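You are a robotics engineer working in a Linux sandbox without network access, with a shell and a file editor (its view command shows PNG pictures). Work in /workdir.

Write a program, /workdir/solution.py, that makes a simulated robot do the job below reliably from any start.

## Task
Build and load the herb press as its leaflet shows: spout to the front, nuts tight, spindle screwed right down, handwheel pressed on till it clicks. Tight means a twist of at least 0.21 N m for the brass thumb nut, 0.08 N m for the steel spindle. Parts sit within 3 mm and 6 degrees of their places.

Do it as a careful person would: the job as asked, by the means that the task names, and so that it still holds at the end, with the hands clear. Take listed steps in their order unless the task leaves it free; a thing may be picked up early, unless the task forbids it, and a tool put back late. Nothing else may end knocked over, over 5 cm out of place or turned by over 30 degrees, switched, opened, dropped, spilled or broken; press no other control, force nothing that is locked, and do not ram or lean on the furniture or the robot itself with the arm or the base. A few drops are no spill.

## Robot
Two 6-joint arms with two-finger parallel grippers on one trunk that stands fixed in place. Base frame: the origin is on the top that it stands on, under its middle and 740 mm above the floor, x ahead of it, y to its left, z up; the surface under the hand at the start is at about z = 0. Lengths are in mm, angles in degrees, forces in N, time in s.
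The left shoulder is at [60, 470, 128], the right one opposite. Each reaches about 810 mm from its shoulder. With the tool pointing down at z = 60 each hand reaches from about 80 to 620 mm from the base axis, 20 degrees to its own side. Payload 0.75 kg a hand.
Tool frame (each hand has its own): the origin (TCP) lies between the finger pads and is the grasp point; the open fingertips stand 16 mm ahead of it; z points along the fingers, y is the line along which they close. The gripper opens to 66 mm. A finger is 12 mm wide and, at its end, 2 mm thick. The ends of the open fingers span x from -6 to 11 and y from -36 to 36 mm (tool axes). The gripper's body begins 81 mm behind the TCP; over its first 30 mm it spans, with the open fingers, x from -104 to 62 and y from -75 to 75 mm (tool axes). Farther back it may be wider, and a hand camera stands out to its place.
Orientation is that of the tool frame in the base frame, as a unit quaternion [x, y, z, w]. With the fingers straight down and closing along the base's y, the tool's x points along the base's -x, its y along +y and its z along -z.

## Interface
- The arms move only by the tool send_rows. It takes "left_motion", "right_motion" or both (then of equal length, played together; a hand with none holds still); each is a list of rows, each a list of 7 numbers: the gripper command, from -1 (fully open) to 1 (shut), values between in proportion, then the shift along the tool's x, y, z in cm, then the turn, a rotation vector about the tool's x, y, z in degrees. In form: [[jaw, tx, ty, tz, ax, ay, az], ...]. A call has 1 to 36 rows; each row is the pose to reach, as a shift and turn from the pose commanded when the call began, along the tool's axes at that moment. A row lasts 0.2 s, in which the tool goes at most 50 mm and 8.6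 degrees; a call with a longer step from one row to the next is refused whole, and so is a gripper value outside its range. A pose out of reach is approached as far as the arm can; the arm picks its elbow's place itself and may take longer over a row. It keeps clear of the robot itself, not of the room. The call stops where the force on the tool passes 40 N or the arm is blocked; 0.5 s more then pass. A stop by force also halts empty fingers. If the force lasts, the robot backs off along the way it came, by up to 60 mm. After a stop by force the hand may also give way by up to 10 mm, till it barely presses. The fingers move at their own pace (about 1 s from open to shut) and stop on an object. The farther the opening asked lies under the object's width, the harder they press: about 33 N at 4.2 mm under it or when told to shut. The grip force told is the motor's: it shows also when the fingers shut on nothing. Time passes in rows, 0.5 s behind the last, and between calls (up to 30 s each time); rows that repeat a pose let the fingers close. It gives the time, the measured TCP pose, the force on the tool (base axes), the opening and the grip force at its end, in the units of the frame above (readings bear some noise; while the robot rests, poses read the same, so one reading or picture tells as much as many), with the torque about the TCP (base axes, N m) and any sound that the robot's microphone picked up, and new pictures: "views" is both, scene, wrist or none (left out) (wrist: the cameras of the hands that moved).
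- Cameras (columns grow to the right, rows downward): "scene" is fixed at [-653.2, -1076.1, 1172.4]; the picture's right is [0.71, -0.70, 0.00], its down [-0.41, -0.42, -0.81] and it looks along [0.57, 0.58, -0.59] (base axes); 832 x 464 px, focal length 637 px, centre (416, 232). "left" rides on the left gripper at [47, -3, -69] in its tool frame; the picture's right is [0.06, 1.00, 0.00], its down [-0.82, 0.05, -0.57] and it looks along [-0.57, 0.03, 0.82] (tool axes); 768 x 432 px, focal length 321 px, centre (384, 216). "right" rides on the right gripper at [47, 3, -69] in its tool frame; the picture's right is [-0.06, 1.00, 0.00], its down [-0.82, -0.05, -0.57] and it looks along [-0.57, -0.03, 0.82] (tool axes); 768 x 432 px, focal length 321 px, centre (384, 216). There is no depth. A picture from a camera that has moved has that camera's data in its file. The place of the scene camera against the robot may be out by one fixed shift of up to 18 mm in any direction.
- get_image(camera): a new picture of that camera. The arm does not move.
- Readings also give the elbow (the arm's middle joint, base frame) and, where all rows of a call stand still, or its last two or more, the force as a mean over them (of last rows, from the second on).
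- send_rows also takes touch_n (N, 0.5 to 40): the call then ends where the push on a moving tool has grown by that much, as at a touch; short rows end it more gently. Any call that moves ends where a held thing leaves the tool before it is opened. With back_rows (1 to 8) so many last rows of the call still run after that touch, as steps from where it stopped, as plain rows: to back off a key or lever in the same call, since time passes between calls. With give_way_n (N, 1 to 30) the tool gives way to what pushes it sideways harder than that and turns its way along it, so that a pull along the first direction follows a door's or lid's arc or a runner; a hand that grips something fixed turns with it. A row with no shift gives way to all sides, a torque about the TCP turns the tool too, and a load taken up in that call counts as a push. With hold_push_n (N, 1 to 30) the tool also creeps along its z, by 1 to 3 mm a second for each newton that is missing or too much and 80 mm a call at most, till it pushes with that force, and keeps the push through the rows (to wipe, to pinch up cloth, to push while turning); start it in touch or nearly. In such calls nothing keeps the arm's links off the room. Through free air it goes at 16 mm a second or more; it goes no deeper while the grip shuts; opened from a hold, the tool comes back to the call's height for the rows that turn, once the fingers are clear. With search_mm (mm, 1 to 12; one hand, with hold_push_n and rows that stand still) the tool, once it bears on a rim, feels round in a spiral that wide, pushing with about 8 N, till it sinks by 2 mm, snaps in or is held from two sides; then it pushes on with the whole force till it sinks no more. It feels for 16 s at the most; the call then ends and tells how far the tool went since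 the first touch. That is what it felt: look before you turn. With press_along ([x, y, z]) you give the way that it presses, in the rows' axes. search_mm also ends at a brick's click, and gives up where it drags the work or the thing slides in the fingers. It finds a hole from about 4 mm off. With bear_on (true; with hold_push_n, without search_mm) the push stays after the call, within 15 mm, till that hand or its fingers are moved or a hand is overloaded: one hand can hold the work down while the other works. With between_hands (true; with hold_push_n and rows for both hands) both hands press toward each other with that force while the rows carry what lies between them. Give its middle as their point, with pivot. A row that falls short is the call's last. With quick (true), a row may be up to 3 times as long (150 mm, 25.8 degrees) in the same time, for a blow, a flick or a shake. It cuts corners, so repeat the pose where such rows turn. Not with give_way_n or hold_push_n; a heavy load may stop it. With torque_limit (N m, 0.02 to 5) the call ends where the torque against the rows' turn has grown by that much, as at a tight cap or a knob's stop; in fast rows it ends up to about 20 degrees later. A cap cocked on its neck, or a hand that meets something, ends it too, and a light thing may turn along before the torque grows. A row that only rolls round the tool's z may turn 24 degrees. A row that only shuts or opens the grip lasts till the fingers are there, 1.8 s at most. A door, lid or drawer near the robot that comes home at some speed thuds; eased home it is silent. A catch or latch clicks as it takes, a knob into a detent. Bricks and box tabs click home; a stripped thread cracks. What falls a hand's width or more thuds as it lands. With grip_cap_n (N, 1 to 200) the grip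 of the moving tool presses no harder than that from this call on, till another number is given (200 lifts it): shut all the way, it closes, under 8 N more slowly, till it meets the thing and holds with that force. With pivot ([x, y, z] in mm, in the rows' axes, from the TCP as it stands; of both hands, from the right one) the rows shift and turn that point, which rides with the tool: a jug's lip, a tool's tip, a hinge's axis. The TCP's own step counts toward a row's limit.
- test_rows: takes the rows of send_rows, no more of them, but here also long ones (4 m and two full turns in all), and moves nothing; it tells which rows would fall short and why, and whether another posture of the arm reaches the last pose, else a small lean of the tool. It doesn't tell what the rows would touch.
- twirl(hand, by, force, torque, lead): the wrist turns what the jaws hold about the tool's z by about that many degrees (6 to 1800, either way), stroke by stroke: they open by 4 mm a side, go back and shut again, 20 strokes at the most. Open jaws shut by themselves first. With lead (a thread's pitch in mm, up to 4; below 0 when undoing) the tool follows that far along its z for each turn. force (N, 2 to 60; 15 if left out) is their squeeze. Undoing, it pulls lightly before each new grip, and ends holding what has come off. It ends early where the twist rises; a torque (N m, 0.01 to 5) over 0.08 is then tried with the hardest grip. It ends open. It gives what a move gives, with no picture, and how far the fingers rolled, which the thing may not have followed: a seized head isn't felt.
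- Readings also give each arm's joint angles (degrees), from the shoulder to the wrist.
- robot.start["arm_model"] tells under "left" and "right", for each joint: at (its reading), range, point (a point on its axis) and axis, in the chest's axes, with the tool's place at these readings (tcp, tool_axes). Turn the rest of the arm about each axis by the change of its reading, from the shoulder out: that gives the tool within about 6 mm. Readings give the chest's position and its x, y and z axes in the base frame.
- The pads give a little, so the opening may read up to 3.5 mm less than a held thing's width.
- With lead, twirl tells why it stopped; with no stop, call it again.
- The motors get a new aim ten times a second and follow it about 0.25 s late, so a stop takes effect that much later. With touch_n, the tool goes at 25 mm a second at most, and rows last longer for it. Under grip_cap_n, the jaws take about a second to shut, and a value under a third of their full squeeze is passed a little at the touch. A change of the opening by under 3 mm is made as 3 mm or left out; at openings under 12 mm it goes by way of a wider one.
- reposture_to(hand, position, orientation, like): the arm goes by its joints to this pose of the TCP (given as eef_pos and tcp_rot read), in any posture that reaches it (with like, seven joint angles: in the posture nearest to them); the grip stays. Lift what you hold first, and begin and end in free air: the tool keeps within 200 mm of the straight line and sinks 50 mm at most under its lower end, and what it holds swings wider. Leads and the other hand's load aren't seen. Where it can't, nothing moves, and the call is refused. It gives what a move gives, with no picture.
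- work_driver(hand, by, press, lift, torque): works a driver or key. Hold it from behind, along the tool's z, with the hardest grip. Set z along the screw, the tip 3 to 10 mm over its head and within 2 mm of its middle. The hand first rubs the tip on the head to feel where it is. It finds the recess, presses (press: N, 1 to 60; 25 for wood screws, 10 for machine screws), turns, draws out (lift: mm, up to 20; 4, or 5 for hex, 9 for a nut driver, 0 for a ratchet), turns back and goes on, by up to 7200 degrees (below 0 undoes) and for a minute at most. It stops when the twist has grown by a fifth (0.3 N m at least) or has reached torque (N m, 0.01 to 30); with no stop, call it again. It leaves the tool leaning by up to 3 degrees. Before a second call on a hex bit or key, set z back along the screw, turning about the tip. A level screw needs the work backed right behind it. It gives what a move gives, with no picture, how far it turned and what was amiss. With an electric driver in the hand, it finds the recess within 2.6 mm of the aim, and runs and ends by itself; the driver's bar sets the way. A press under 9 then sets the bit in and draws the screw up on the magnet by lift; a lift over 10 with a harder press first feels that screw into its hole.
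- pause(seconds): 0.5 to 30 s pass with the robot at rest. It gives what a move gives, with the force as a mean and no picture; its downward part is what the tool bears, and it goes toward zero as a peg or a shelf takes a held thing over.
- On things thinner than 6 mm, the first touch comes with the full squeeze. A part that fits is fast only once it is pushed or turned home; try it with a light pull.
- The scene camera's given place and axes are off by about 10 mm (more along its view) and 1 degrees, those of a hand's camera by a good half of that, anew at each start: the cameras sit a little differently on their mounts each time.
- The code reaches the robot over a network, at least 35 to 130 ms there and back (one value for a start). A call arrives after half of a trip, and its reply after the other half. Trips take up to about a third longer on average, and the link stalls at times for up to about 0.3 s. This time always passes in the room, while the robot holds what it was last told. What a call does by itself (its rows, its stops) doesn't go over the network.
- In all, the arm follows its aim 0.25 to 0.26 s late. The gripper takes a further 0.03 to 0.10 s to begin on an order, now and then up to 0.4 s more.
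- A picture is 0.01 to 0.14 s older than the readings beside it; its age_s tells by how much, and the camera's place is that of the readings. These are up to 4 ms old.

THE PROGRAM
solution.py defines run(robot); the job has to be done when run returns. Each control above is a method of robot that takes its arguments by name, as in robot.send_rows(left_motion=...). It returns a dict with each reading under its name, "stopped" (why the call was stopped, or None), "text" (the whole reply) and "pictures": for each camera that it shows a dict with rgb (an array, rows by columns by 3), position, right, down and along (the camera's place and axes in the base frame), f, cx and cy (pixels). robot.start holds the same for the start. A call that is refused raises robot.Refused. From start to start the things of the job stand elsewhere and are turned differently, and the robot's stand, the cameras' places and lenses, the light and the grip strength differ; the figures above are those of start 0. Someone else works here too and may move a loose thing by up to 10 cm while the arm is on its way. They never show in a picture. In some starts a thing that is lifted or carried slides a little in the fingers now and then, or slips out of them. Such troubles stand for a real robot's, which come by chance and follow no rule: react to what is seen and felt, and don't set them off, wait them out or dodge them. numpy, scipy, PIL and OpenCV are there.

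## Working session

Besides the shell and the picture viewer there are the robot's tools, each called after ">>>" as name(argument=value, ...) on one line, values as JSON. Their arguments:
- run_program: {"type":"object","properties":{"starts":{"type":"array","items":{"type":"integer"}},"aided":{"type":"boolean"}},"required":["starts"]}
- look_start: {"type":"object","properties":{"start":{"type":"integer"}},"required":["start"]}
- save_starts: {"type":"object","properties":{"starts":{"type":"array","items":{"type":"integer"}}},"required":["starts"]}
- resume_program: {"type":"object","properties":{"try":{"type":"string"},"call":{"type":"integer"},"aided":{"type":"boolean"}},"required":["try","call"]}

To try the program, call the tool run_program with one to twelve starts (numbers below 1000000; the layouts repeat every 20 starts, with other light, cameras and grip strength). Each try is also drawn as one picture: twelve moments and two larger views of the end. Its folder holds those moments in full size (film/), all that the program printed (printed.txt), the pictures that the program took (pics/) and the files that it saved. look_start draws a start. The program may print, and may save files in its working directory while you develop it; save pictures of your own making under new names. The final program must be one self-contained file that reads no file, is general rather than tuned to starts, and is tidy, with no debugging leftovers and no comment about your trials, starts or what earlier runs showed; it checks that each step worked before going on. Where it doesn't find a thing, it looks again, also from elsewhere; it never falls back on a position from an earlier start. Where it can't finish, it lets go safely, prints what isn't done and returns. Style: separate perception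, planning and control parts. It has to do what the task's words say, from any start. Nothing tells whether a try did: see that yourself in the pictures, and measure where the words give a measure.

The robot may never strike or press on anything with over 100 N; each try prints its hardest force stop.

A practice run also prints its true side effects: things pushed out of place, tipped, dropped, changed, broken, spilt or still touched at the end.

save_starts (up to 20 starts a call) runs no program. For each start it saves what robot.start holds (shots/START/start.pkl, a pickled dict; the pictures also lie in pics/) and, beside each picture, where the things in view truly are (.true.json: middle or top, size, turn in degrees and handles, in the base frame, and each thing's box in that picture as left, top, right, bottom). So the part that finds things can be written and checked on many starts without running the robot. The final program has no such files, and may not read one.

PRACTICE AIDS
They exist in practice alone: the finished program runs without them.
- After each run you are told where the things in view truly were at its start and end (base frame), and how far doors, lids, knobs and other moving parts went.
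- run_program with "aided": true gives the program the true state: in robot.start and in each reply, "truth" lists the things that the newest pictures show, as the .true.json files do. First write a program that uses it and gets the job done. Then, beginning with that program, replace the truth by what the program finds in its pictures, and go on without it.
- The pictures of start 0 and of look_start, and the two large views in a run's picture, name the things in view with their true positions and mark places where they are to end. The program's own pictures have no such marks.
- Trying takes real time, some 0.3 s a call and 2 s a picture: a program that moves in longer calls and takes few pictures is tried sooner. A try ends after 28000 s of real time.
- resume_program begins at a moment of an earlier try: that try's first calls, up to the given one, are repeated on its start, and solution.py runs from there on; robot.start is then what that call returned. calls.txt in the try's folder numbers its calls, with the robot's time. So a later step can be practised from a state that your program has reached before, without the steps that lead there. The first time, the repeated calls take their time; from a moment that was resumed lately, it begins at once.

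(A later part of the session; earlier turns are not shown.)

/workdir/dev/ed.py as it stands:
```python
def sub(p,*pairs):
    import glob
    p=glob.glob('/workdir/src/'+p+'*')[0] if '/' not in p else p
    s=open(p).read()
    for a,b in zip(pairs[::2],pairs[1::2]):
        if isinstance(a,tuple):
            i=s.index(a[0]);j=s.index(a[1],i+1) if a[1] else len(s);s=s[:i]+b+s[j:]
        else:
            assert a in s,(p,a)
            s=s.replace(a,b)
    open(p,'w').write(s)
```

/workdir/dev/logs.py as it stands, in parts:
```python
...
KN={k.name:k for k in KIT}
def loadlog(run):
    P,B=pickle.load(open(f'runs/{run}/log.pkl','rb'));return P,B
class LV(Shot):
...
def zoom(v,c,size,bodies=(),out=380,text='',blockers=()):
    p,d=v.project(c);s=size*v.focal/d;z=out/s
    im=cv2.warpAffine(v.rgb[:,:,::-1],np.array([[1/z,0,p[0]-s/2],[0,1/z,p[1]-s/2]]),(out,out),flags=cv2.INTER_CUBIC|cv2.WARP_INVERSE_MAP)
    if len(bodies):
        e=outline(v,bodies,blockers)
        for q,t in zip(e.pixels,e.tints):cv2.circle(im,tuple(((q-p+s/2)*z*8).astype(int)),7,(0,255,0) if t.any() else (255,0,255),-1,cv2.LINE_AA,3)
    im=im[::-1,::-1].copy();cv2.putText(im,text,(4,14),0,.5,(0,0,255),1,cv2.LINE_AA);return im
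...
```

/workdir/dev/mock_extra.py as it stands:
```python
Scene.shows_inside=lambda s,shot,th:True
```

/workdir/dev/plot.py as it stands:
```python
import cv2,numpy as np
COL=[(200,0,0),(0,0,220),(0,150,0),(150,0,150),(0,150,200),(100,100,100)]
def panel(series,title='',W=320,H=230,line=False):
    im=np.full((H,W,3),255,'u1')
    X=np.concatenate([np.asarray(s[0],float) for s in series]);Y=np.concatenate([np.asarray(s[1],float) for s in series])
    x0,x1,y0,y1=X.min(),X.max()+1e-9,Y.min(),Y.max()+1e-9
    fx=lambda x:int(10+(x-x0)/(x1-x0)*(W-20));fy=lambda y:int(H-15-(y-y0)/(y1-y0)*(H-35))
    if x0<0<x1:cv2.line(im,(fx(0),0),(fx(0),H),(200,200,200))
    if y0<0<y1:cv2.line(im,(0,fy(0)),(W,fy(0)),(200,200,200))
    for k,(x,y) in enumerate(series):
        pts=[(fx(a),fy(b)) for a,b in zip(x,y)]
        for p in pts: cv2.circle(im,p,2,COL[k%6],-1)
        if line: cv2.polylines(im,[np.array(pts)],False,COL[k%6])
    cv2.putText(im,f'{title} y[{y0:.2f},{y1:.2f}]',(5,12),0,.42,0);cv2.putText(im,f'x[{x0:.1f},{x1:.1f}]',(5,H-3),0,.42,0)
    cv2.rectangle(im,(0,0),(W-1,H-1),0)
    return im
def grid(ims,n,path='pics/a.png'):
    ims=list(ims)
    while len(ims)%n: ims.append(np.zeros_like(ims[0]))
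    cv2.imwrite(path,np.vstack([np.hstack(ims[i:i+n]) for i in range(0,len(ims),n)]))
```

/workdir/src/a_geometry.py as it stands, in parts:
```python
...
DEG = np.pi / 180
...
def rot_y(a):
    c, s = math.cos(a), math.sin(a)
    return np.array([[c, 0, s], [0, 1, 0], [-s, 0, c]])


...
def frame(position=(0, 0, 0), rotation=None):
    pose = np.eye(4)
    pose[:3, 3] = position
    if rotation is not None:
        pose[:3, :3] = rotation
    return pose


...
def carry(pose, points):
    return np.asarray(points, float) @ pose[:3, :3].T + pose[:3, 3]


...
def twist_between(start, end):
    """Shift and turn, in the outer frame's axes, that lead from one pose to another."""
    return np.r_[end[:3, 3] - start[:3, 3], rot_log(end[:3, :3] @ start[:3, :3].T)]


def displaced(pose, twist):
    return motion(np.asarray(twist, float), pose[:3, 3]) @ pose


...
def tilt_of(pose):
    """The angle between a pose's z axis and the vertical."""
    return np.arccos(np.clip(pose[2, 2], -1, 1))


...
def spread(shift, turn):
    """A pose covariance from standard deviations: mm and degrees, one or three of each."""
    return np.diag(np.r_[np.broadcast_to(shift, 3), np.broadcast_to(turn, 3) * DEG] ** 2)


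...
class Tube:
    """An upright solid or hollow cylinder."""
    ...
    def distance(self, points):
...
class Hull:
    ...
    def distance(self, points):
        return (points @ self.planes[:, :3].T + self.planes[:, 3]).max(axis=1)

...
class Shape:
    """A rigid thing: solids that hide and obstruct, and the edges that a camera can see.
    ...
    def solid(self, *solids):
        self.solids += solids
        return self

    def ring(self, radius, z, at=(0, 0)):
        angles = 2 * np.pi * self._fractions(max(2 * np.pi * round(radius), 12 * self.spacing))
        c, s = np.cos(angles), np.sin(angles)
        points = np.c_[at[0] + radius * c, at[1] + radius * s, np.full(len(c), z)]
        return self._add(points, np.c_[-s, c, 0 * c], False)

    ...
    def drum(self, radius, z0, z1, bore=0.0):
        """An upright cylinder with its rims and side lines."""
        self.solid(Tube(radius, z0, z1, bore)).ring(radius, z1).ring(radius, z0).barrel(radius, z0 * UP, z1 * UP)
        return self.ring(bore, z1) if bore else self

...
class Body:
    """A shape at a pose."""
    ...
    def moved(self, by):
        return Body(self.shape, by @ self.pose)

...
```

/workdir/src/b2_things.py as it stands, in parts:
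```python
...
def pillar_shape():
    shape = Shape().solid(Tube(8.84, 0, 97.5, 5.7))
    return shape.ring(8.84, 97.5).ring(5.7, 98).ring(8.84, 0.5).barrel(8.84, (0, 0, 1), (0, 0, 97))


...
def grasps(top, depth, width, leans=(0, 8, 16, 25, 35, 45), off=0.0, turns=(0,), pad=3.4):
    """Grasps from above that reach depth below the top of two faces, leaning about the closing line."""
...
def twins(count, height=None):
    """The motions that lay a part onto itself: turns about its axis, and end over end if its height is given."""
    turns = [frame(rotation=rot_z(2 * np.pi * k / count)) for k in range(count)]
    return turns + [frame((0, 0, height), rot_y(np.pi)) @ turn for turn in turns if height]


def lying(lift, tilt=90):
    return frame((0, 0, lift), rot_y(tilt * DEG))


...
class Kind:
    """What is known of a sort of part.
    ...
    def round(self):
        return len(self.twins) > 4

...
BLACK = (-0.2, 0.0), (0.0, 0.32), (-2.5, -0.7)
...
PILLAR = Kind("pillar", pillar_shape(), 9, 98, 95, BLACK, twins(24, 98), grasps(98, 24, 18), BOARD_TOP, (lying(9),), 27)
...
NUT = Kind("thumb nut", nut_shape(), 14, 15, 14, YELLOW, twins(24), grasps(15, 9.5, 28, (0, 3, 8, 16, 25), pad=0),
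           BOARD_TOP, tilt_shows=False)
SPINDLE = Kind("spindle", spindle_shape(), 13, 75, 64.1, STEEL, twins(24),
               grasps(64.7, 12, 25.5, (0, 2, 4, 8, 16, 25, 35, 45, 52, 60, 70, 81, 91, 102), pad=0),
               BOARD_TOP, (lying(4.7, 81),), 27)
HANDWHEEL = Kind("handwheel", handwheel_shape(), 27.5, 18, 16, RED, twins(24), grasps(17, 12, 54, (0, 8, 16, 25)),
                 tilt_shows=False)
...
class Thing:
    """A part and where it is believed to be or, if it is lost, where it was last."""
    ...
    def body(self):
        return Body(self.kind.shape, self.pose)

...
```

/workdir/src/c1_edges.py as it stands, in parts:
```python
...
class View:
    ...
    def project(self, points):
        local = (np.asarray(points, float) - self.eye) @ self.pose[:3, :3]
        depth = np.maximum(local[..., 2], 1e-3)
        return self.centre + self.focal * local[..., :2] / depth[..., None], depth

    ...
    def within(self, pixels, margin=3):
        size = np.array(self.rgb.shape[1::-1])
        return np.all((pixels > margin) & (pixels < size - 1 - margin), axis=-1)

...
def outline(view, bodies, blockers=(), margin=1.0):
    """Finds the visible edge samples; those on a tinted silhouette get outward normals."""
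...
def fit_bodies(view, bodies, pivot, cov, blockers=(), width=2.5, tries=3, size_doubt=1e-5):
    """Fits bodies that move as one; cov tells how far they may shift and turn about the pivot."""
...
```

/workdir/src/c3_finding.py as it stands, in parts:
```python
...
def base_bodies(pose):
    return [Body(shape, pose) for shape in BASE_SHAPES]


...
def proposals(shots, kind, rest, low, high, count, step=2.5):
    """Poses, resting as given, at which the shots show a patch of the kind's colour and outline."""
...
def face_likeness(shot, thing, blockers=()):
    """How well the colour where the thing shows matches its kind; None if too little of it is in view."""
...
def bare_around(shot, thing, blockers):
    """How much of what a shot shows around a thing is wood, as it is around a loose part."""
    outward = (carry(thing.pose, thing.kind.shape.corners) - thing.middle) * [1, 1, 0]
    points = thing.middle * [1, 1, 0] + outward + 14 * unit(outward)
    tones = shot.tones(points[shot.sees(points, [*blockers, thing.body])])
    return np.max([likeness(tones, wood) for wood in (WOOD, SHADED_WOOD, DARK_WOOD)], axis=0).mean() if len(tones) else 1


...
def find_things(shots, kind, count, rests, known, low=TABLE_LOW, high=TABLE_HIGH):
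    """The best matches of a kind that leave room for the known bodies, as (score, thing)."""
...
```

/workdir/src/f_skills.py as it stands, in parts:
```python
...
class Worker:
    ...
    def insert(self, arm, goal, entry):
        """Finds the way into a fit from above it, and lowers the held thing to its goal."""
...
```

```bash
cd /workdir && cat dev/mock.py; cat runs/034_start21/printed.txt | cut -c1-220 | tail -70
```

```text
# logic-only test: python3 dev/mock.py [-l] layouts...
import sys,os,glob,pickle,time,traceback
G={'__name__':'sol'};sys.modules['sol']=type(sys)('sol');G=sys.modules['sol'].__dict__
for f in sorted(glob.glob('/workdir/src/*.py')): exec(compile(open(f).read(),f,'exec'),G)
globals().update({k:v for k,v in G.items() if not k.startswith('__')})
class Mock:
    class Refused(Exception): pass
    def __init__(s):
        s.L={h:Linkage((60,470*g,128)) for h,g in(('left',1),('right',-1))};s.tau=0;s.k=0;s.n=0;s.pics=0;s.t=0
        s.cmd={h:frame((300,110*g,275),FINGERS_DOWN) for h,g in(('left',1),('right',-1))};s.gap=dict(left=66.,right=66.);s.width=0
        s.start={**s.read(),'chest position':[0,0,128],'arm_model':{h:dict(point=[0,[60,470*g,0]]) for h,g in(('left',1),('right',-1))}}
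    def read(s,text=''):
        s.n+=1;r=dict(stopped=None,text=text,clock=round(s.t))
        for h,L in s.L.items():
            q=L.solve(s.cmd[h]);assert abs(q[0])<77.5*DEG and abs(q[5])<175*DEG,(h,q/DEG)
            q=q+np.array([0,.35,.3,0,0,0])*DEG;P=L.forward(q)
            r.update({h+'_joint angles':np.insert(q*([-1,1,1,-1,1,-1] if h=='left' else 1)/DEG,2,0).tolist(),h+'_eef_pos':P[:3,3],h+'_tcp_rot':Rotation.from_matrix(P[:3,:3]).as_quat(),h+'_finger_gap':s.gap[h],h+"_force":[0,0,0],h+"_grip_force":0,h+"_moment":[0,0,s.tau]})
        return r
    def send_rows(s,left_motion=None,right_motion=None,**k):
        h,m=('left',left_motion) if left_motion else('right',right_motion);r=m[-1];s.t+=.5+.2*len(m)
        s.cmd[h]=s.cmd[h]@frame(np.array(r[1:4])*10,rot_exp(np.array(r[4:])*DEG));s.gap[h]=max((1-r[0])*33,s.width-1);r=s.read('snap' if s.gap[h]>0 or 1 else '')
        if 'torque_limit' in k:
            s.k+=1
            if s.k%4==0: s.tau=.5;r['stopped']='torque';s.cmd[h]=s.cmd[h]@frame(rotation=rot_z(-1));r.update({a:b for a,b in s.read().items() if a!='stopped'})
        return r
    def reposture_to(s,hand,position,orientation,like=None): s.cmd[hand]=frame(position,Rotation.from_quat(orientation).as_matrix());return s.read()
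    def get_image(s,camera): s.pics+=1;return {**s.read(),'pictures':{camera:dict(rgb=np.zeros((432,768,3),'u1'),f=321,cx=384,cy=216)}}
    def twirl(s,hand,**k): s.gap[hand]=s.width+8;return s.read(MOCK_TWIRL)
    def pause(s,seconds): return s.read()
MOCK_TWIRL='tight torque'
def load(n):
    B,T,M=pickle.load(open(f'/workdir/scenes/{n}.pkl','rb'));S=Scene(B);K={k.name:k for k in KIT};S.things=[Thing(K[a],p) for a,p in T];S.table=TableMap.__new__(TableMap);S.table.__dict__.update(M);return S
G['first_scene']=lambda sweeps:load(N);Scene.sight=lambda s,shot:False;Scene.locate=lambda s,shot,th,*a,**k:th.pose.copy()
Hold._fits=lambda s,shot:[Fit(np.eye(4),None,.6,.6,1,100)]*2
Arm._lead=lambda s,q,rising:-np.array([0,.35,.3,0,0,0])*DEG+np.where(rising,s.lead_trim[True],s.lead_trim[False])
_pick=Worker.pick
def pick(s,th,m,*a,**k):
    R.width=m.grasp.width;out.append(f'{th.kind.name.split()[-1][:4]}:{m.arm.side[0]}{m.grasp.lean/DEG:.0f}'+('' if m.final else f'@{m.goal[0,3]:.0f},{m.goal[1,3]:.0f}'));return _pick(s,th,m,*a,**k)
Worker.pick=pick
if os.path.exists('/workdir/dev/mock_extra.py'): exec(open('/workdir/dev/mock_extra.py').read())
if '-l' in sys.argv: os.chdir('/tmp');exec(compile(open('/workdir/dev/x_log.py').read(),'x_log','exec'),G)
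for N in [a for a in sys.argv[1:] if a[0]!='-']:
    R=Mock();out=[];t0=time.time()
    try: G['run'](R)
    except Exception: print(traceback.format_exc()[-900:])
    print(N,' '.join(out),'calls',R.n,'pics',R.pics,'t',round(R.t),'cpu',round(time.time()-t0),flush=True)
```

```bash
cd /workdir && for r in 034_start21 034_start28; do grep -E "^====|LOST|LANDED|find|TROUBLE|drop at" runs/$r/trace.txt | cut -c1-200; done | awk '/^====/{printf "\n"} {printf "%s;", $0}' | sed -E 's/ +/ /g' | cut -c1-420
```

```text
==== thumb nut; drop at row 1 of 11; LOST at [18.6 333.2 38.4][-0.1 -0.2 -15.3]; #60 pic21 0.00/0 #63 pic22 0.48/128 [-0.6 -0.5 0.2] find 2 [(np.float64(0.67), '[33.5 273.9 10.0][0.0 0.0 0.0]', ' err[-0.5 -0.1 -0.5] true[34 274 18] tilt 0')]; LANDED err[-0.5 -0.1 -0.5] true[34 274 18] tilt 0;
==== thumb nut; drop at row 2 of 14; LOST at [32.6 274.5 38.2][0.4 -0.1 179.6]; #82 pic26 0.00/0 #85 pic27 0.54/247 [0.3 -0.4 0.2] find 2 [(np.float64(0.71), '[35.4 271.7 10.0][0.0 0.0 0.0]', ' err[-0.6 -0.3 -0.5] true[36 272 18] tilt 0')]; LANDED err[-0.6 -0.3 -0.5] true[36 272 18] tilt 0;
==== pillar; drop at row 3 of 8; LOST at [100.2 268.3 52.2][-0.4 -0.6 -30.1]; #100 pic31 0.57/176 [-0.1 -0.0 -0.0] #103 pic32 0.55/49 [-0.0 -0.3 0.1] find 2 [(np.float64(0.66), '[109.8 192.8 9.0][45.2 -35.2 -37.9]', ' err[1.5 -2.3 0.0] true[147 165 9] tilt 90')]; LANDED err[1.5 -2.3 0.0] true[147 165 9] tilt 90;
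==== pillar; drop at row 0 of 13; LOST at [91.9 325.3 57.5][-0.7 -0.8 -45.5]; #120 pic36 0.57/128 [0.0 -0.1 0.1] #123 pic37 0.00/0 find 2 [(np.float64(0.67), '[92.7 325.1 10.0][0.0 0.0 0.0]', ' err[1.7 -0.9 0.0] true[91 326 59] tilt 0')]; LANDED err[1.7 -0.9 0.0] true[91 326 59] tilt 0;
==== handwheel; drop at row 3 of 11; LOST at [-165.8 133.5 26.0][0.0 -0.2 -90.0]; #139 pic41 0.57/652 [-0.0 -0.1 0.2] #142 pic42 0.45/20 find 2 [(np.float64(0.61), '[-165.4 44.8 0.0][0.0 0.0 0.0]', ' err[-1.4 2.8 0.0] true[-164 42 9] tilt 180')]; LANDED err[-1.4 2.8 0.0] true[-164 42 9] tilt 180;
==== ram; drop at row 2 of 7; LOST at [116.9 -11.3 20.5][0.1 0.3 44.8]; #158 pic46 0.69/253 [-0.5 -0.3 -0.1] #161 pic47 0.55/646 [-0.3 -0.2 0.3] find 2 [(np.float64(0.63), '[105.8 -22.7 0.0][0.0 0.0 0.0]', ' err[-0.2 -0.7 0.0] true[106 -22 15] tilt 0')]; LANDED err[-0.2 -0.7 0.0] true[106 -22 15] tilt 0;
==== cylinder; drop at row 3 of 20; LOST at [-244.0 22.1 24.5][-0.1 0.6 -15.2]; #179 pic51 0.59/67 [0.6 -0.3 0.0] #187 pic52 0.44/110 [-0.0 -0.1 0.1] find 2 []; find 2 []; #190 pic53 0.56/147 [0.1 0.1 -0.0] #192 pic54 0.56/574 [-0.1 0.1 0.0] #194 pic55 0.64/410 [0.3 0.1 0.0] #196 pic56 0.00/0 #198 pic57 0.51/19 #200 pic58 0.58/729 [-0.0 0.0 -0.1] #202 pic59 0.; #217 TROUBLE the cylinder was not found; LANDED err[133.
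==== sieve; drop at row 0 of 16; LOST at [-43.7 306.0 48.7][-0.2 -0.0 -29.8]; #234 pic70 0.61/71 [0.1 -0.1 0.1] #237 pic71 0.53/196 [0.1 -0.1 0.1] find 2 [(np.float64(0.64), '[-43.9 305.9 22.0][0.0 0.0 0.0]', ' err[0.1 -1.1 0.0] true[-44 307 27] tilt 0')]; LANDED err[0.1 -1.1 0.0] true[-44 307 27] tilt 0;
==== divider; drop at row 1 of 12; LOST at [-32.4 225.7 50.6][0.1 -0.0 -44.8]; #253 pic75 0.62/386 [0.1 0.0 -0.0] #256 pic76 0.46/150 [0.0 0.2 -0.1] find 2 [(np.float64(0.69), '[-32.5 225.6 22.0][0.0 0.0 0.0]', ' err[-0.5 -0.4 0.0] true[-32 226 25] tilt 0')]; LANDED err[-0.5 -0.4 0.0] true[-32 226 25] tilt 0;
==== herb bag; drop at row 2 of 13; LOST at [47.7 -266.6 27.3][-0.2 -0.3 29.7]; #273 pic80 0.00/0 #276 pic81 0.66/553 [0.1 0.4 0.3] find 2 [(np.float64(0.78), '[60.5 -255.7 0.0][0.0 0.0 0.0]', ' err[-0.5 0.3 0.0] true[61 -256 10] tilt 0')]; LANDED err[-0.5 0.3 0.0] true[61 -256 10] tilt 0;
==== spindle; #290 TROUBLE the spindle slipped from the fingers;
==== crossbeam; drop at row 1 of 16; LOST at [-169.1 -58.8 23.4][0.2 0.1 79.9]; #311 pic87 0.58/355 [0.3 -0.0 0.1] #314 pic88 0.59/387 [0.2 0.0 0.1] find 2 [(np.float64(0.76), '[-168.1 -59.7 0.0][0.0 0.0 80.1]', ' err[0.9 0.3 0.0] true[-169 -60 9] tilt 0 yaw -10.0')]; LANDED err[0.9 0.3 0.0] true[-169 -60 9] tilt 0 yaw -10.0;
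==== thumb nut; drop at row 3 of 12; LOST at [36.3 269.3 37.3][0.0 0.3 14.7]; #332 pic92 0.00/0 #335 pic93 0.55/255 [0.1 -0.2 0.1] find 2 [(np.float64(0.61), '[29.5 307.5 10.0][0.0 0.0 0.0]', ' err[-0.5 -0.5 -0.5] true[30 308 18] tilt 0')]; LANDED err[-0.5 -0.5 -0.5] true[30 308 18] tilt 0;
==== thumb nut; #338 TROUBLE the thumb nut is not where it was;
==== handwheel; drop at row 2 of 20; LOST at [-161.5 38.3 21.5][0.1 -0.1 15.3]; #356 pic98 0.58/451 [0.1 -0.1 0.1] #360 pic99 0.54/343 [0.1 0.2 0.0] find 2 [(np.float64(0.6), '[-149.4 20.0 0.0][0.0 0.0 0.0]', ' err[0.6 2.0 0.0] true[-150 18 9] tilt 180')]; LANDED err[0.6 2.0 0.0] true[-150 18 9] tilt 180;
==== thumb nut; drop at row 3 of 9; LOST at [18.9 283.8 37.9][0.3 -0.1 0.1]; #61 pic21 0.53/109 [-1.0 -0.4 -0.2] #64 pic22 0.55/129 [-0.2 -0.7 0.2] find 2 [(np.float64(0.64), '[20.2 230.9 10.0][0.0 0.0 0.0]', ' err[0.2 -0.1 -0.5] true[20 231 18] tilt 0')]; LANDED err[0.2 -0.1 -0.5] true[20 231 18] tilt 0;
==== thumb nut; #83 TROUBLE the thumb nut was missed by the fingers;
==== pillar; drop at row 0 of 9; LOST at [87.6 274.7 57.5][-1.2 0.2 -15.2]; #104 pic28 0.58/272 [0.3 0.0 -0.1] #107 pic29 0.00/0 find 2 [(np.float64(0.66), '[85.9 275.2 10.0][0.0 0.0 0.0]', ' err[0.9 -0.8 0.0] true[85 276 59] tilt 0')]; LANDED err[0.9 -0.8 0.0] true[85 276 59] tilt 0;
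==== pillar; drop at row 3 of 10; LOST at [86.3 218.1 54.9][-1.0 -0.2 -30.3]; #124 pic33 0.59/297 [0.2 -0.1 0.1] #127 pic34 0.59/110 [0.0 -0.1 0.0] find 2 [(np.float64(0.64), '[67.3 110.8 9.0][1.6 -57.3 -88.4]', ' err[-0.3 -0.2 0.0] true[69 62 9] tilt 90')]; LANDED err[-0.3 -0.2 0.0] true[69 62 9] tilt 90;
==== handwheel; drop at row 1 of 14; LOST at [-224.8 207.6 28.2][-0.1 0.3 -59.6]; #143 pic38 0.59/171 [-0.3 -0.4 0.3] #147 pic39 0.57/186 [-0.1 -0.2 0.1] find 2 [(np.float64(0.58), '[-217.6 190.9 0.0][0.0 0.0 0.0]', ' err[0.4 0.9 0.0] true[-218 190 9] tilt 0')]; LANDED err[0.4 0.9 0.0] true[-218 190 9] tilt 0;
==== ram; drop at row 0 of 11; LOST at [163.2 -267.4 24.1][0.1 -0.1 30.4]; #165 pic43 0.58/170 [-0.3 0.8 0.6] #168 pic44 0.54/86 [0.4 -0.0 -0.1] find 2 [(np.float64(0.58), '[163.6 -267.7 0.0][0.0 0.0 0.0]', ' err[0.6 1.3 0.0] true[163 -269 15] tilt 0')]; LANDED err[0.6 1.3 0.0] true[163 -269 15] tilt 0;
==== cylinder; #172 TROUBLE the cylinder is not where it was;
==== sieve; drop at row 2 of 15; LOST at [-53.3 274.7 48.3][-0.0 0.0 -30.4]; #188 pic49 0.59/77 [-0.0 -0.0 0.0] #191 pic50 0.51/278 [0.0 -0.3 0.0] find 2 [(np.float64(0.62), '[-51.4 274.8 22.0][0.0 0.0 0.0]', ' err[-0.4 -0.2 0.0] true[-51 275 27] tilt 0')]; LANDED err[-0.4 -0.2 0.0] true[-51 275 27] tilt 0;
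==== divider; drop at row 1 of 11; LOST at [-53.4 195.4 51.0][0.3 -0.2 -30.1]; #208 pic54 0.61/459 [0.2 0.0 0.0] #211 pic55 0.50/254 [0.2 -0.1 0.1] find 2 [(np.float64(0.7), '[-53.5 195.4 22.0][0.0 0.0 0.0]', ' err[-0.5 -0.6 0.0] true[-53 196 25] tilt 0')]; LANDED err[-0.5 -0.6 0.0] true[-53 196 25] tilt 0;
==== herb bag; drop at row 0 of 6; LOST at [-121.1 -41.9 27.6][-0.0 -0.1 -60.2]; #227 pic59 0.57/725 [-0.3 0.2 -0.4] #230 pic60 0.50/169 [0.1 0.1 0.0] find 2 [(np.float64(0.75), '[-121.7 -41.9 0.0][0.0 0.0 0.0]', ' err[1.3 0.1 0.0] true[-123 -42 10] tilt 0')]; LANDED err[1.3 0.1 0.0] true[-123 -42 10] tilt 0;
==== spindle; drop at row 1 of 7; LOST at [27.6 177.5 55.0][0.4 0.4 -30.2]; #247 pic64 0.51/247 [0.1 0.0 -0.0] #250 pic65 0.54/407 [0.1 0.3 -0.1] find 2 [(np.float64(0.38), '[71.3 34.9 14.7][-18.7 53.4 109.3]', ' err[18.1 -45.2 1.6] true[41 115 19] tilt 65')]; #253 pic66 0.59/640 [0.3 0.2 -0.0] find 3 [(np.float64(0.37), '[69.0 32.9 14.7][-17.7 53.8 108.2]', ' err[16.5 -46.9 1.6] true[41 115 19] tilt 65')]; #256 pic6
==== crossbeam; drop at row 0 of 19; LOST at [-206.8 107.6 25.1][-0.4 0.1 -74.8]; #315 pic88 0.51/161 [0.1 -0.1 0.1] #319 pic89 0.55/407 [-0.2 -0.4 0.0] find 2 [(np.float64(0.73), '[-207.2 108.0 0.0][0.0 0.0 105.0]', ' err[0.8 0.0 0.0] true[-208 108 9] tilt 0 yaw -165.0')]; LANDED err[0.8 0.0 0.0] true[-208 108 9] tilt 0 yaw -165.0;
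==== thumb nut; #322 TROUBLE the thumb nut is not where it was;
==== handwheel; drop at row 3 of 13; LOST at [-216.0 189.5 26.8][0.0 0.1 -44.9]; #338 pic94 0.56/198 [0.0 -0.3 0.3] #342 pic95 0.51/212 [-0.1 -0.3 0.3] find 2 [(np.float64(0.62), '[-164.2 110.7 10.0][0.0 0.0 0.0]', ' err[1.8 -5.3 -8.0] true[-166 116 27] tilt 0')]; LANDED err[1.8 -5.3 -8.0] true[-166 116 27] tilt 0;
==== ram; drop at row 0 of 11; LOST at [163.1 -268.2 26.5][-0.6 -0.2 30.4]; #360 pic99 0.57/156 [-0.2 0.3 0.1] #363 pic100 0.54/78 [-0.0 0.0 0.0] find 2 [(np.float64(0.58), '[162.6 -268.2 0.0][0.0 0.0 0.0]', ' err[0.6 -0.2 0.0] true[162 -268 15] tilt 0')]; LANDED err[0.6 -0.2 0.0] true[162 -268 15] tilt 0;
```

```bash
cd /workdir && grep -n -A14 "==== handwheel" runs/034_start21/trace.txt | cut -c1-170 | tail -16; cat > /tmp/v.py <<'E'
import sys;sys.path.insert(0,'dev')
from logs import *
P,B=loadlog('034_start21');ims=[]
for i in (41,42,94,95,96,97,98,99):
    v=LV(P[i]);t=[t for t in P[i]['truth'] if 'handwheel' in t['name']]
    if t: c=np.array(t[0]['centre'])+B[:3,3]-[350,round(B[1,3]/50)*50,0];ims.append(zoom(v,c,95,text=f"{i} {t[0]['tilt']}",out=300))
grid(ims,4)
E
OMP_NUM_THREADS=1 timeout 100 python3 /tmp/v.py
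```

```text
--
203:==== handwheel
204-#338 t=516.0 PICK handwheel left -8 True [-165.4 44.8 0.0][0.0 0.0 0.0]
205-  #342 pic95 0.49/180 [0.6 0.3 0.6]     locate handwheel 0.54/263 [-162.0 38.4 -2.7][-0.0 -0.0 15.0] err[1.0 -0.6 -2.7] true[-163 39 9] tilt 180
206-  #343 align True off [-0.1 -0.0 0.0 0.1 -0.0 -0.1] h4.9 [-70 26 92 -9 60 -83]
207-  #344 pic96 0.40/108      locate handwheel 0.56/261 [-161.8 38.5 -3.7][-0.0 -0.1 15.0] err[1.2 -0.5 -3.7] true[-163 39 9] tilt 180
208-  #344 align True off [-0.3 0.1 0.0 0.2 0.0 -0.1] h5.8 [-70 26 92 -9 60 -83]
209-  #345 align True off [-0.2 0.6 0.0 0.1 0.0 -0.2] h3.7 
210-  #347 dip to 4.9 short -0.3 xy [0.0 0.6] F [-0.9, 1.6, 1.8]
211-  #348 gripped gap 53.6 33.2 [0.2 0.0 -0.3 0.0 0.0 0.0]
212-  #350 pic97 0.41/112      hold True 0.56/257 0.57/261 [-0.1 -0.1 0.8 0.0 0.0 0.0] [-161.5 38.3 21.5][0.1 -0.1 15.3]  err[1.5 -0.7 -4.5] true[-163 39 35] tilt 180
213-   drop at row 2 of 20
214-   LOST at [-161.5 38.3 21.5][0.1 -0.1 15.3]
215-  #356 pic98 0.58/451 [0.1 -0.1 0.1]  #360 pic99 0.54/343 [0.1 0.2 0.0]  find 2 [(np.float64(0.6), '[-149.4 20.0 0.0][0.0 0.0 0.0]', ' err[0.6 2.0 0.0] true[-150 18 9
216-   LANDED  err[0.6 2.0 0.0] true[-150 18 9] tilt 180
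217-end 360 552.0 661 60
```

View /workdir/pics/a.png

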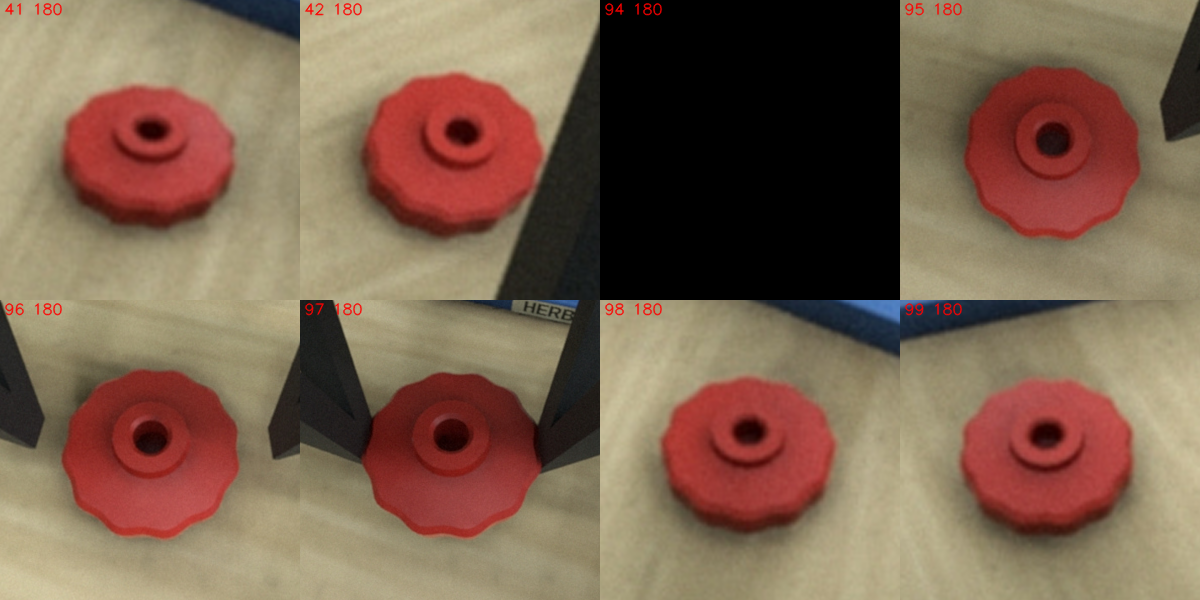

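```bash
cd /workdir && cp -r src /tmp/src_034 && cat > /tmp/e.py <<'E'
import sys;sys.path.insert(0,'dev')
from ed import sub
sub('b2',
'''    return Shape(1.0, ripple=0.15).drum(13.6, 5.5, 14.6, 3.66).solid(Tube(8, 0, 6, 3.66))
''','''    shape = Shape(1.0, ripple=0.15).drum(13.6, 5.5, 14.6, 3.66).solid(Tube(8, 0, 6, 3.66))
    return shape.ring(8, 0).ring(3.66, 0)
''',
'''    return Shape(ripple=0.55).drum(27.2, 6.7, 15.6).solid(Tube(26.1, 6.7, 17.6), Tube(10, 0, 7)).ring(26.1, 17.6)
''','''    shape = Shape(ripple=0.55).drum(27.2, 6.7, 15.6).solid(Tube(26.1, 6.7, 17.6), Tube(11, 0, 7, 5))
    return shape.ring(26.1, 17.6).ring(11, 0).ring(5, 0)
''',
'''PILLAR = Kind("pillar", pillar_shape(), 9, 98, 95, BLACK, twins(24, 98), grasps(98, 24, 18), BOARD_TOP, (lying(9),), 27)''',
'''PILLAR = Kind("pillar", pillar_shape(), 9, 98, 95, BLACK, twins(24, 98), grasps(98, 24, 18) + grasps(92, 9, 18, (35, 45)),
              BOARD_TOP, (lying(9),), 27)''',
'''grasps(15, 9.5, 28, (0, 3, 8, 16, 25), pad=0),
           BOARD_TOP, tilt_shows=False)''','''
           grasps(15, 9.5, 28, (0, 3, 8, 16, 25), pad=0) + grasps(12, 6, 28, (45, 135)),
           BOARD_TOP, (lying(14), lying(15, 180)), tilt_shows=False)''',
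'twins(24), \n','twins(24),\n',
'''grasps(17, 12, 54, (0, 8, 16, 25)),
                 tilt_shows=False)''','''
                 grasps(17, 12, 54, (0, 8, 16, 25)) + grasps(13, 6, 54, (45, 135)),
                 tipped=(lying(27.5), lying(18, 180)), tilt_shows=False)''',
'twins(24), \n','twins(24),\n')
sub('a_','''def yaw_of(pose):''','''def plumb(pose):
    """Whether a pose's z axis points nearly straight up or down."""
    return abs(pose[2, 2]) > 0.95


def yaw_of(pose):''')
sub('c3',
'''1 if kind.round and tilt < 0.1 else 360''','''1 if kind.round and plumb(rot_y(tilt)) else 360''',
'''rest[2, 3] + (kind.face if tilt < 0.1 else 4))''','''carry(rest, (0, 0, kind.face if tilt < 0.1 else kind.height / 2))[2])''',
('def confirm(','def find_things('),'''def best_shots(shots, thing, blockers):
    """The few shots that show most of a thing, best first."""
    shown = [(len(outline(shot, [thing.body], blockers)) / np.linalg.norm(thing.middle - shot.eye) ** 0.5, k)
             for k, shot in enumerate(shots) if shot.within(shot.project(thing.middle)[0], -40)]
    return [shots[k] for size, k in sorted(shown, reverse=True)[:3] if size > 0.5 * max(shown)[0]]


def confirm(shots, thing, blockers):
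    """Fits a proposed thing in the shots that show it best; gives a score and the thing."""
    kind, pose = thing.kind, thing.pose
    plain = kind.round and plumb(pose)
    scores, twists = [], []
    for shot in best_shots(shots, thing, blockers):
        cov = spread((2.5, 2.5, 1.2), (0.3, 0.3, 0.1 if plain else 6)) + shot.doubt(thing.middle)
        fit = fit_bodies(shot, [thing.body], thing.middle, cov, blockers, 4, 2, size_doubt=0.01)
        colour = face_likeness(shot, Thing(kind, fit.motion @ pose), blockers)
        if fit.count > 20 and colour is not None:
            doubts = 0.3 + 1.4 * colour, 0.5 + 0.7 * bare_around(shot, thing, blockers), fit.seen / 0.3
            scores.append(fit.balanced * np.minimum(doubts, 1).prod())
            twists.append(twist_between(pose, fit.motion @ pose))
    if not scores:
        return 0.0, thing
    twist = np.average(twists, axis=0, weights=np.power(scores, 4) + 1e-9) * [1, 1, 0, 0, 0, not plain]
    return np.mean(scores), Thing(kind, displaced(pose, twist))


def triangulate(shots, thing, blockers):
    """Fits a thing that may lie on or against something, at any height and tilt, to one shot after the other."""
    thing, cov = Thing(thing.kind, thing.pose), spread((5, 5, 8), 9)
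    for _ in range(2):
        for shot in best_shots(shots, thing, blockers):
            doubt = shot.doubt(thing.middle)
            fit = fit_bodies(shot, [thing.body], thing.middle, cov + doubt, blockers, 6, size_doubt=0.01)
            noise = np.linalg.inv(0.1 * fit.information + np.linalg.inv(spread(100, 90))) + doubt
            cov = np.linalg.inv(np.linalg.inv(cov) + np.linalg.inv(noise))
            thing.pose = fit.motion @ thing.pose
    return thing


''',
'found.append(confirm(shots, kind, pose, known))','found.append(confirm(shots, Thing(kind, pose), known))')
sub('f_','upright = kind.round and abs(thing.pose[2, 2]) > 0.95','upright = kind.round and plumb(thing.pose)')
E
python3 /tmp/e.py && cat dev/core.py | head -30 && cat > /tmp/t.py <<'E'
import sys;sys.path.insert(0,'dev')
from logs import *
def show(run,ids,kind,spot):
    P,B=loadlog(run);shots=[LV(P[i]) for i in ids];b=B[:3,3]
    T=[t for i in ids for t in P[i]['truth'] if t['name'].split()[-1]==kind.name.split()[-1]]
    C=[(np.array(t['centre'])+b-[350,round(B[1,3]/50)*50,0],t['tilt']) for t in T];spot=np.array(spot)+b[:2];c,tl=min(C,key=lambda c:np.linalg.norm(c[0][:2]-spot))
    things=[(n,p) for n,p in P[ids[0]]['things']];me=min([i for i,(n,p) in enumerate(things) if n==kind.name],key=lambda i:np.linalg.norm(things[i][1][:2,3]-spot))
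    known=base_bodies(B)+[Body(KN[n].shape,p) for i,(n,p) in enumerate(things) if i!=me]
    found=[]
    for rest in kind.rests:
        for pose in proposals(shots,kind,rest,spot-170,spot+170,5):
            if not any(body.distance(carry(pose,[(0,0,kind.face-2)]))[0]<0 for body in known): found.append(confirm(shots,Thing(kind,pose),known))
    found.sort(key=lambda x:-x[0]);print(run,ids,kind.name,'true tilt',tl)
    for s,t in found[:5]:
        s2,t2=confirm(shots,triangulate(shots,t,known),known)
        n=np.mean([len(outline(x,[t.body],known)) for x in shots])
        print(f'   {s:.2f} n{n:.0f}',(t.middle-c).round(0),round(tilt_of(t.pose)/DEG),f' -> {s2:.2f}',(t2.middle-c).round(1),round(tilt_of(t2.pose)/DEG))
show('034_start21',(41,42),HANDWHEEL,(-165,44));show('034_start28',(38,39),HANDWHEEL,(-218,190));show('034_start28',(94,95),HANDWHEEL,(-166,116))
show('034_start28',(64,65),SPINDLE,(41,115));show('034_start28',(64,65,66),SPINDLE,(41,115));show('034_start28',(33,34),PILLAR,(69,150));show('034_start21',(21,22),NUT,(34,274))
E
OMP_NUM_THREADS=1 timeout 500 python3 /tmp/t.py
```

```text
import pickle,sys,glob,json
for f in sorted(glob.glob('/workdir/src/*.py')): exec(compile(open(f).read(),f,'exec'))
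from plot import *
np.set_printoptions(precision=2,suppress=True,linewidth=200)
def campose(p):
    R=Rotation.from_matrix(np.array([p['right'],p['down'],p['along']]).T).as_matrix()
    return frame(p['position'],R)
def toolpose(r,h): return frame(r[h+'_eef_pos'],Rotation.from_quat(r[h+'_tcp_rot']).as_matrix())
def draw(view,bodies,blockers=(),z=2,crop=None,text=''):
    im=cv2.resize(view.rgb[:,:,::-1].clip(0,255).astype('u1'),None,fx=z,fy=z,interpolation=cv2.INTER_CUBIC)
    e=outline(view,bodies,blockers)
    for p,t in zip(e.pixels,e.tints): cv2.circle(im,tuple((((p+.5)*z-.5)*8).astype(int)),6,(0,255,0) if t.any() else (255,0,255),-1,cv2.LINE_AA,3)
    if crop is not None:
        if np.isscalar(crop):
            c=e.pixels.mean(0) if len(e) else np.array([384,216]); x=int(np.clip(c[0]-crop/2,0,768-crop));y=int(np.clip(c[1]-crop/2,0,432-crop));crop=(x,y,x+crop,y+crop)
        im=im[int(crop[1]*z):int(crop[1]*z)+int((crop[3]-crop[1])*z),int(crop[0]*z):int(crop[0]*z)+int((crop[2]-crop[0])*z)].copy()
    cv2.putText(im,text,(4,14),0,.5,(0,0,255),1,cv2.LINE_AA)
    return im
def calibrate_shape(build,par,free,groups,iters=4,sig=None,verbose=True):
    """groups: list of dict(views=[(view,arg)], pose=4x4 (world motion), pivot, cov). build(par,arg)->[Body]"""
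    for it in range(iters):
        n=len(free);H=np.diag([1/(sig or {}).get(k,5.)**2 for k in free]);g=np.zeros(n);keep=[];rs=[]
        wid=[2.5,1.6,1.1,.8][min(it,3)]
        for G in groups:
            A=[];B=[];Y=[];W=[]
            for view,arg in G['views']:
                mk=lambda p:[b.moved(G['pose']) for b in build(p,arg)]
                bodies=mk(par);e=outline(view,bodies)
                if len(e)<8: continue
                off,st=edge_candidates(view,e,np.ceil(2.5*wid+1),.8)
034_start21 (41, 42) handwheel true tilt 180
   0.64 n268 [ 0. -1.  0.] 180  -> 0.64 [ 0.7 -2.3 -2.5] 180
   0.61 n241 [-1.  3.  0.] 0  -> 0.63 [ 0.7 -1.7 -6.8] 1
   0.59 n270 [-3.  6. 10.] 180  -> 0.64 [ 0.7 -2.2 -2.4] 180
   0.53 n243 [-4.  9. 10.] 0  -> 0.63 [ 0.6 -1.6 -6.7] 1
   0.36 n272 [-12.  19.  18.] 90  -> 0.42 [-0.2 -0.5 -7.7] 99
034_start28 (38, 39) handwheel true tilt 0
   0.58 n274 [0. 1. 0.] 0  -> 0.59 [0.4 1.5 0.9] 2
   0.54 n272 [ 0.  6. 10.] 0  -> 0.59 [0.4 1.5 1. ] 2
   0.44 n272 [ 1. -2.  0.] 180  -> 0.44 [0.4 1.  5.2] 177
   0.43 n272 [ 0.  3. 10.] 180  -> 0.44 [0.4 1.1 5.3] 177
   0.23 n245 [ 1. 14. 28.] 90  -> 0.52 [ 0.6  0.1 -5. ] 41
034_start28 (94, 95) handwheel true tilt 0
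   0.62 n218 [ 2. -6. -8.] 0  -> 0.66 [0.  1.5 0.8] 2
   0.50 n79 [  5. -14. -18.] 0  -> 0.66 [0.1 1.4 0.6] 2
   0.43 n233 [-1.  5.  0.] 90  -> 0.40 [-0.   3.  -2.5] 132
   0.41 n184 [  4. -12.  -8.] 180  -> 0.55 [0.2 1.  5.4] 179
   0.32 n132 [  6. -24. -18.] 180  -> 0.55 [0.2 0.9 5.2] 179
034_start28 (64, 65) spindle true tilt 65
   0.39 n141 [ 18. -45.   2.] 81  -> 0.38 [ 16.4 -47.6   4.7] 88
   0.31 n130 [ 113. -140.   28.] 0  -> 0.33 [ 114.8 -132.2   36. ] 38
   0.29 n130 [  96. -122.   28.] 0  -> 0.34 [ 107.  -122.4   24.6] 15
   0.29 n182 [ 1. -2.  2.] 81  -> 0.53 [-1.1  0.9  1.3] 65
   0.28 n130 [ 101. -154.   28.] 0  -> 0.31 [  93.4 -142.1   34.1] 2
034_start28 (64, 65, 66) spindle true tilt 65
   0.38 n164 [ 16. -47.   2.] 81  -> 0.33 [ 16.6 -47.6   4.2] 87
   0.33 n193 [ 1. -4.  2.] 81  -> 0.53 [-0.4  0.6  0.5] 64
   0.28 n167 [ 114. -142.   28.] 0  -> 0.27 [ 102.7 -127.    49.3] 5
   0.23 n174 [ 132. -156.   18.] 0  -> 0.28 [ 139.2 -153.9   33.7] 24
   0.23 n167 [124. -78.  -8.] 81  -> 0.22 [129.3 -99.  -12.5] 71
034_start28 (33, 34) pillar true tilt 90
   0.65 n72 [ 0. -1.  0.] 90  -> 0.64 [-0.6  0.4  2.6] 87
   0.63 n86 [ 0. -1.  0.] 90  -> 0.63 [ 3.8 -2.3 -7.5] 101
   0.49 n106 [-4.  3. 10.] 90  -> 0.63 [ 0.2 -0.6 -0.1] 91
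   0.49 n94 [-4.  3. 10.] 90  -> 0.67 [ 0.7 -1.  -1.1] 88
   0.15 n164 [-34. 211.  50.] 0  -> 0.11 [-26.8 211.3  22.2] 8
034_start21 (21, 22) thumb nut true tilt 0
   0.61 n118 [-15.  58.  -0.] 0  -> 0.59 [-11.7  58.2   3.9] 33
   0.61 n152 [-0. -0. -0.] 0  -> 0.62 [ 1.  -1.3 -1.8] 5
   0.59 n129 [-10.  58. -10.] 0  -> 0.59 [-11.7  58.2   3.8] 33
   0.57 n148 [  5.  -3. -10.] 0  -> 0.63 [ 1.  -1.3 -1.8] 5
   0.55 n132 [-12.  58.  -0.] 180  -> 0.56 [-15.8  58.9  11.4] 151
```

```bash
cd /workdir && cat > /tmp/v.py <<'E'
import sys;sys.path.insert(0,'dev')
from logs import *
P,B=loadlog('034_start21');ims=[]
for i in (41,95,96,99):
    v=LV(P[i]);t=[t for t in P[i]['truth'] if 'handwheel' in t['name']]
    c=np.array(t[0]['centre'])+B[:3,3]-[350,round(B[1,3]/50)*50,0];b=Body(HANDWHEEL.shape,frame(c*[1,1,0])@lying(18,180))
    f=fit_bodies(v,[b],c,spread((2,2,.3),.1));ims.append(zoom(v,c,75,[b.moved(f.motion)],text=f"{i} {f.score:.2f}",out=330))
grid(ims,4)
E
OMP_NUM_THREADS=1 timeout 100 python3 /tmp/v.py
```

```text
(no output)
```

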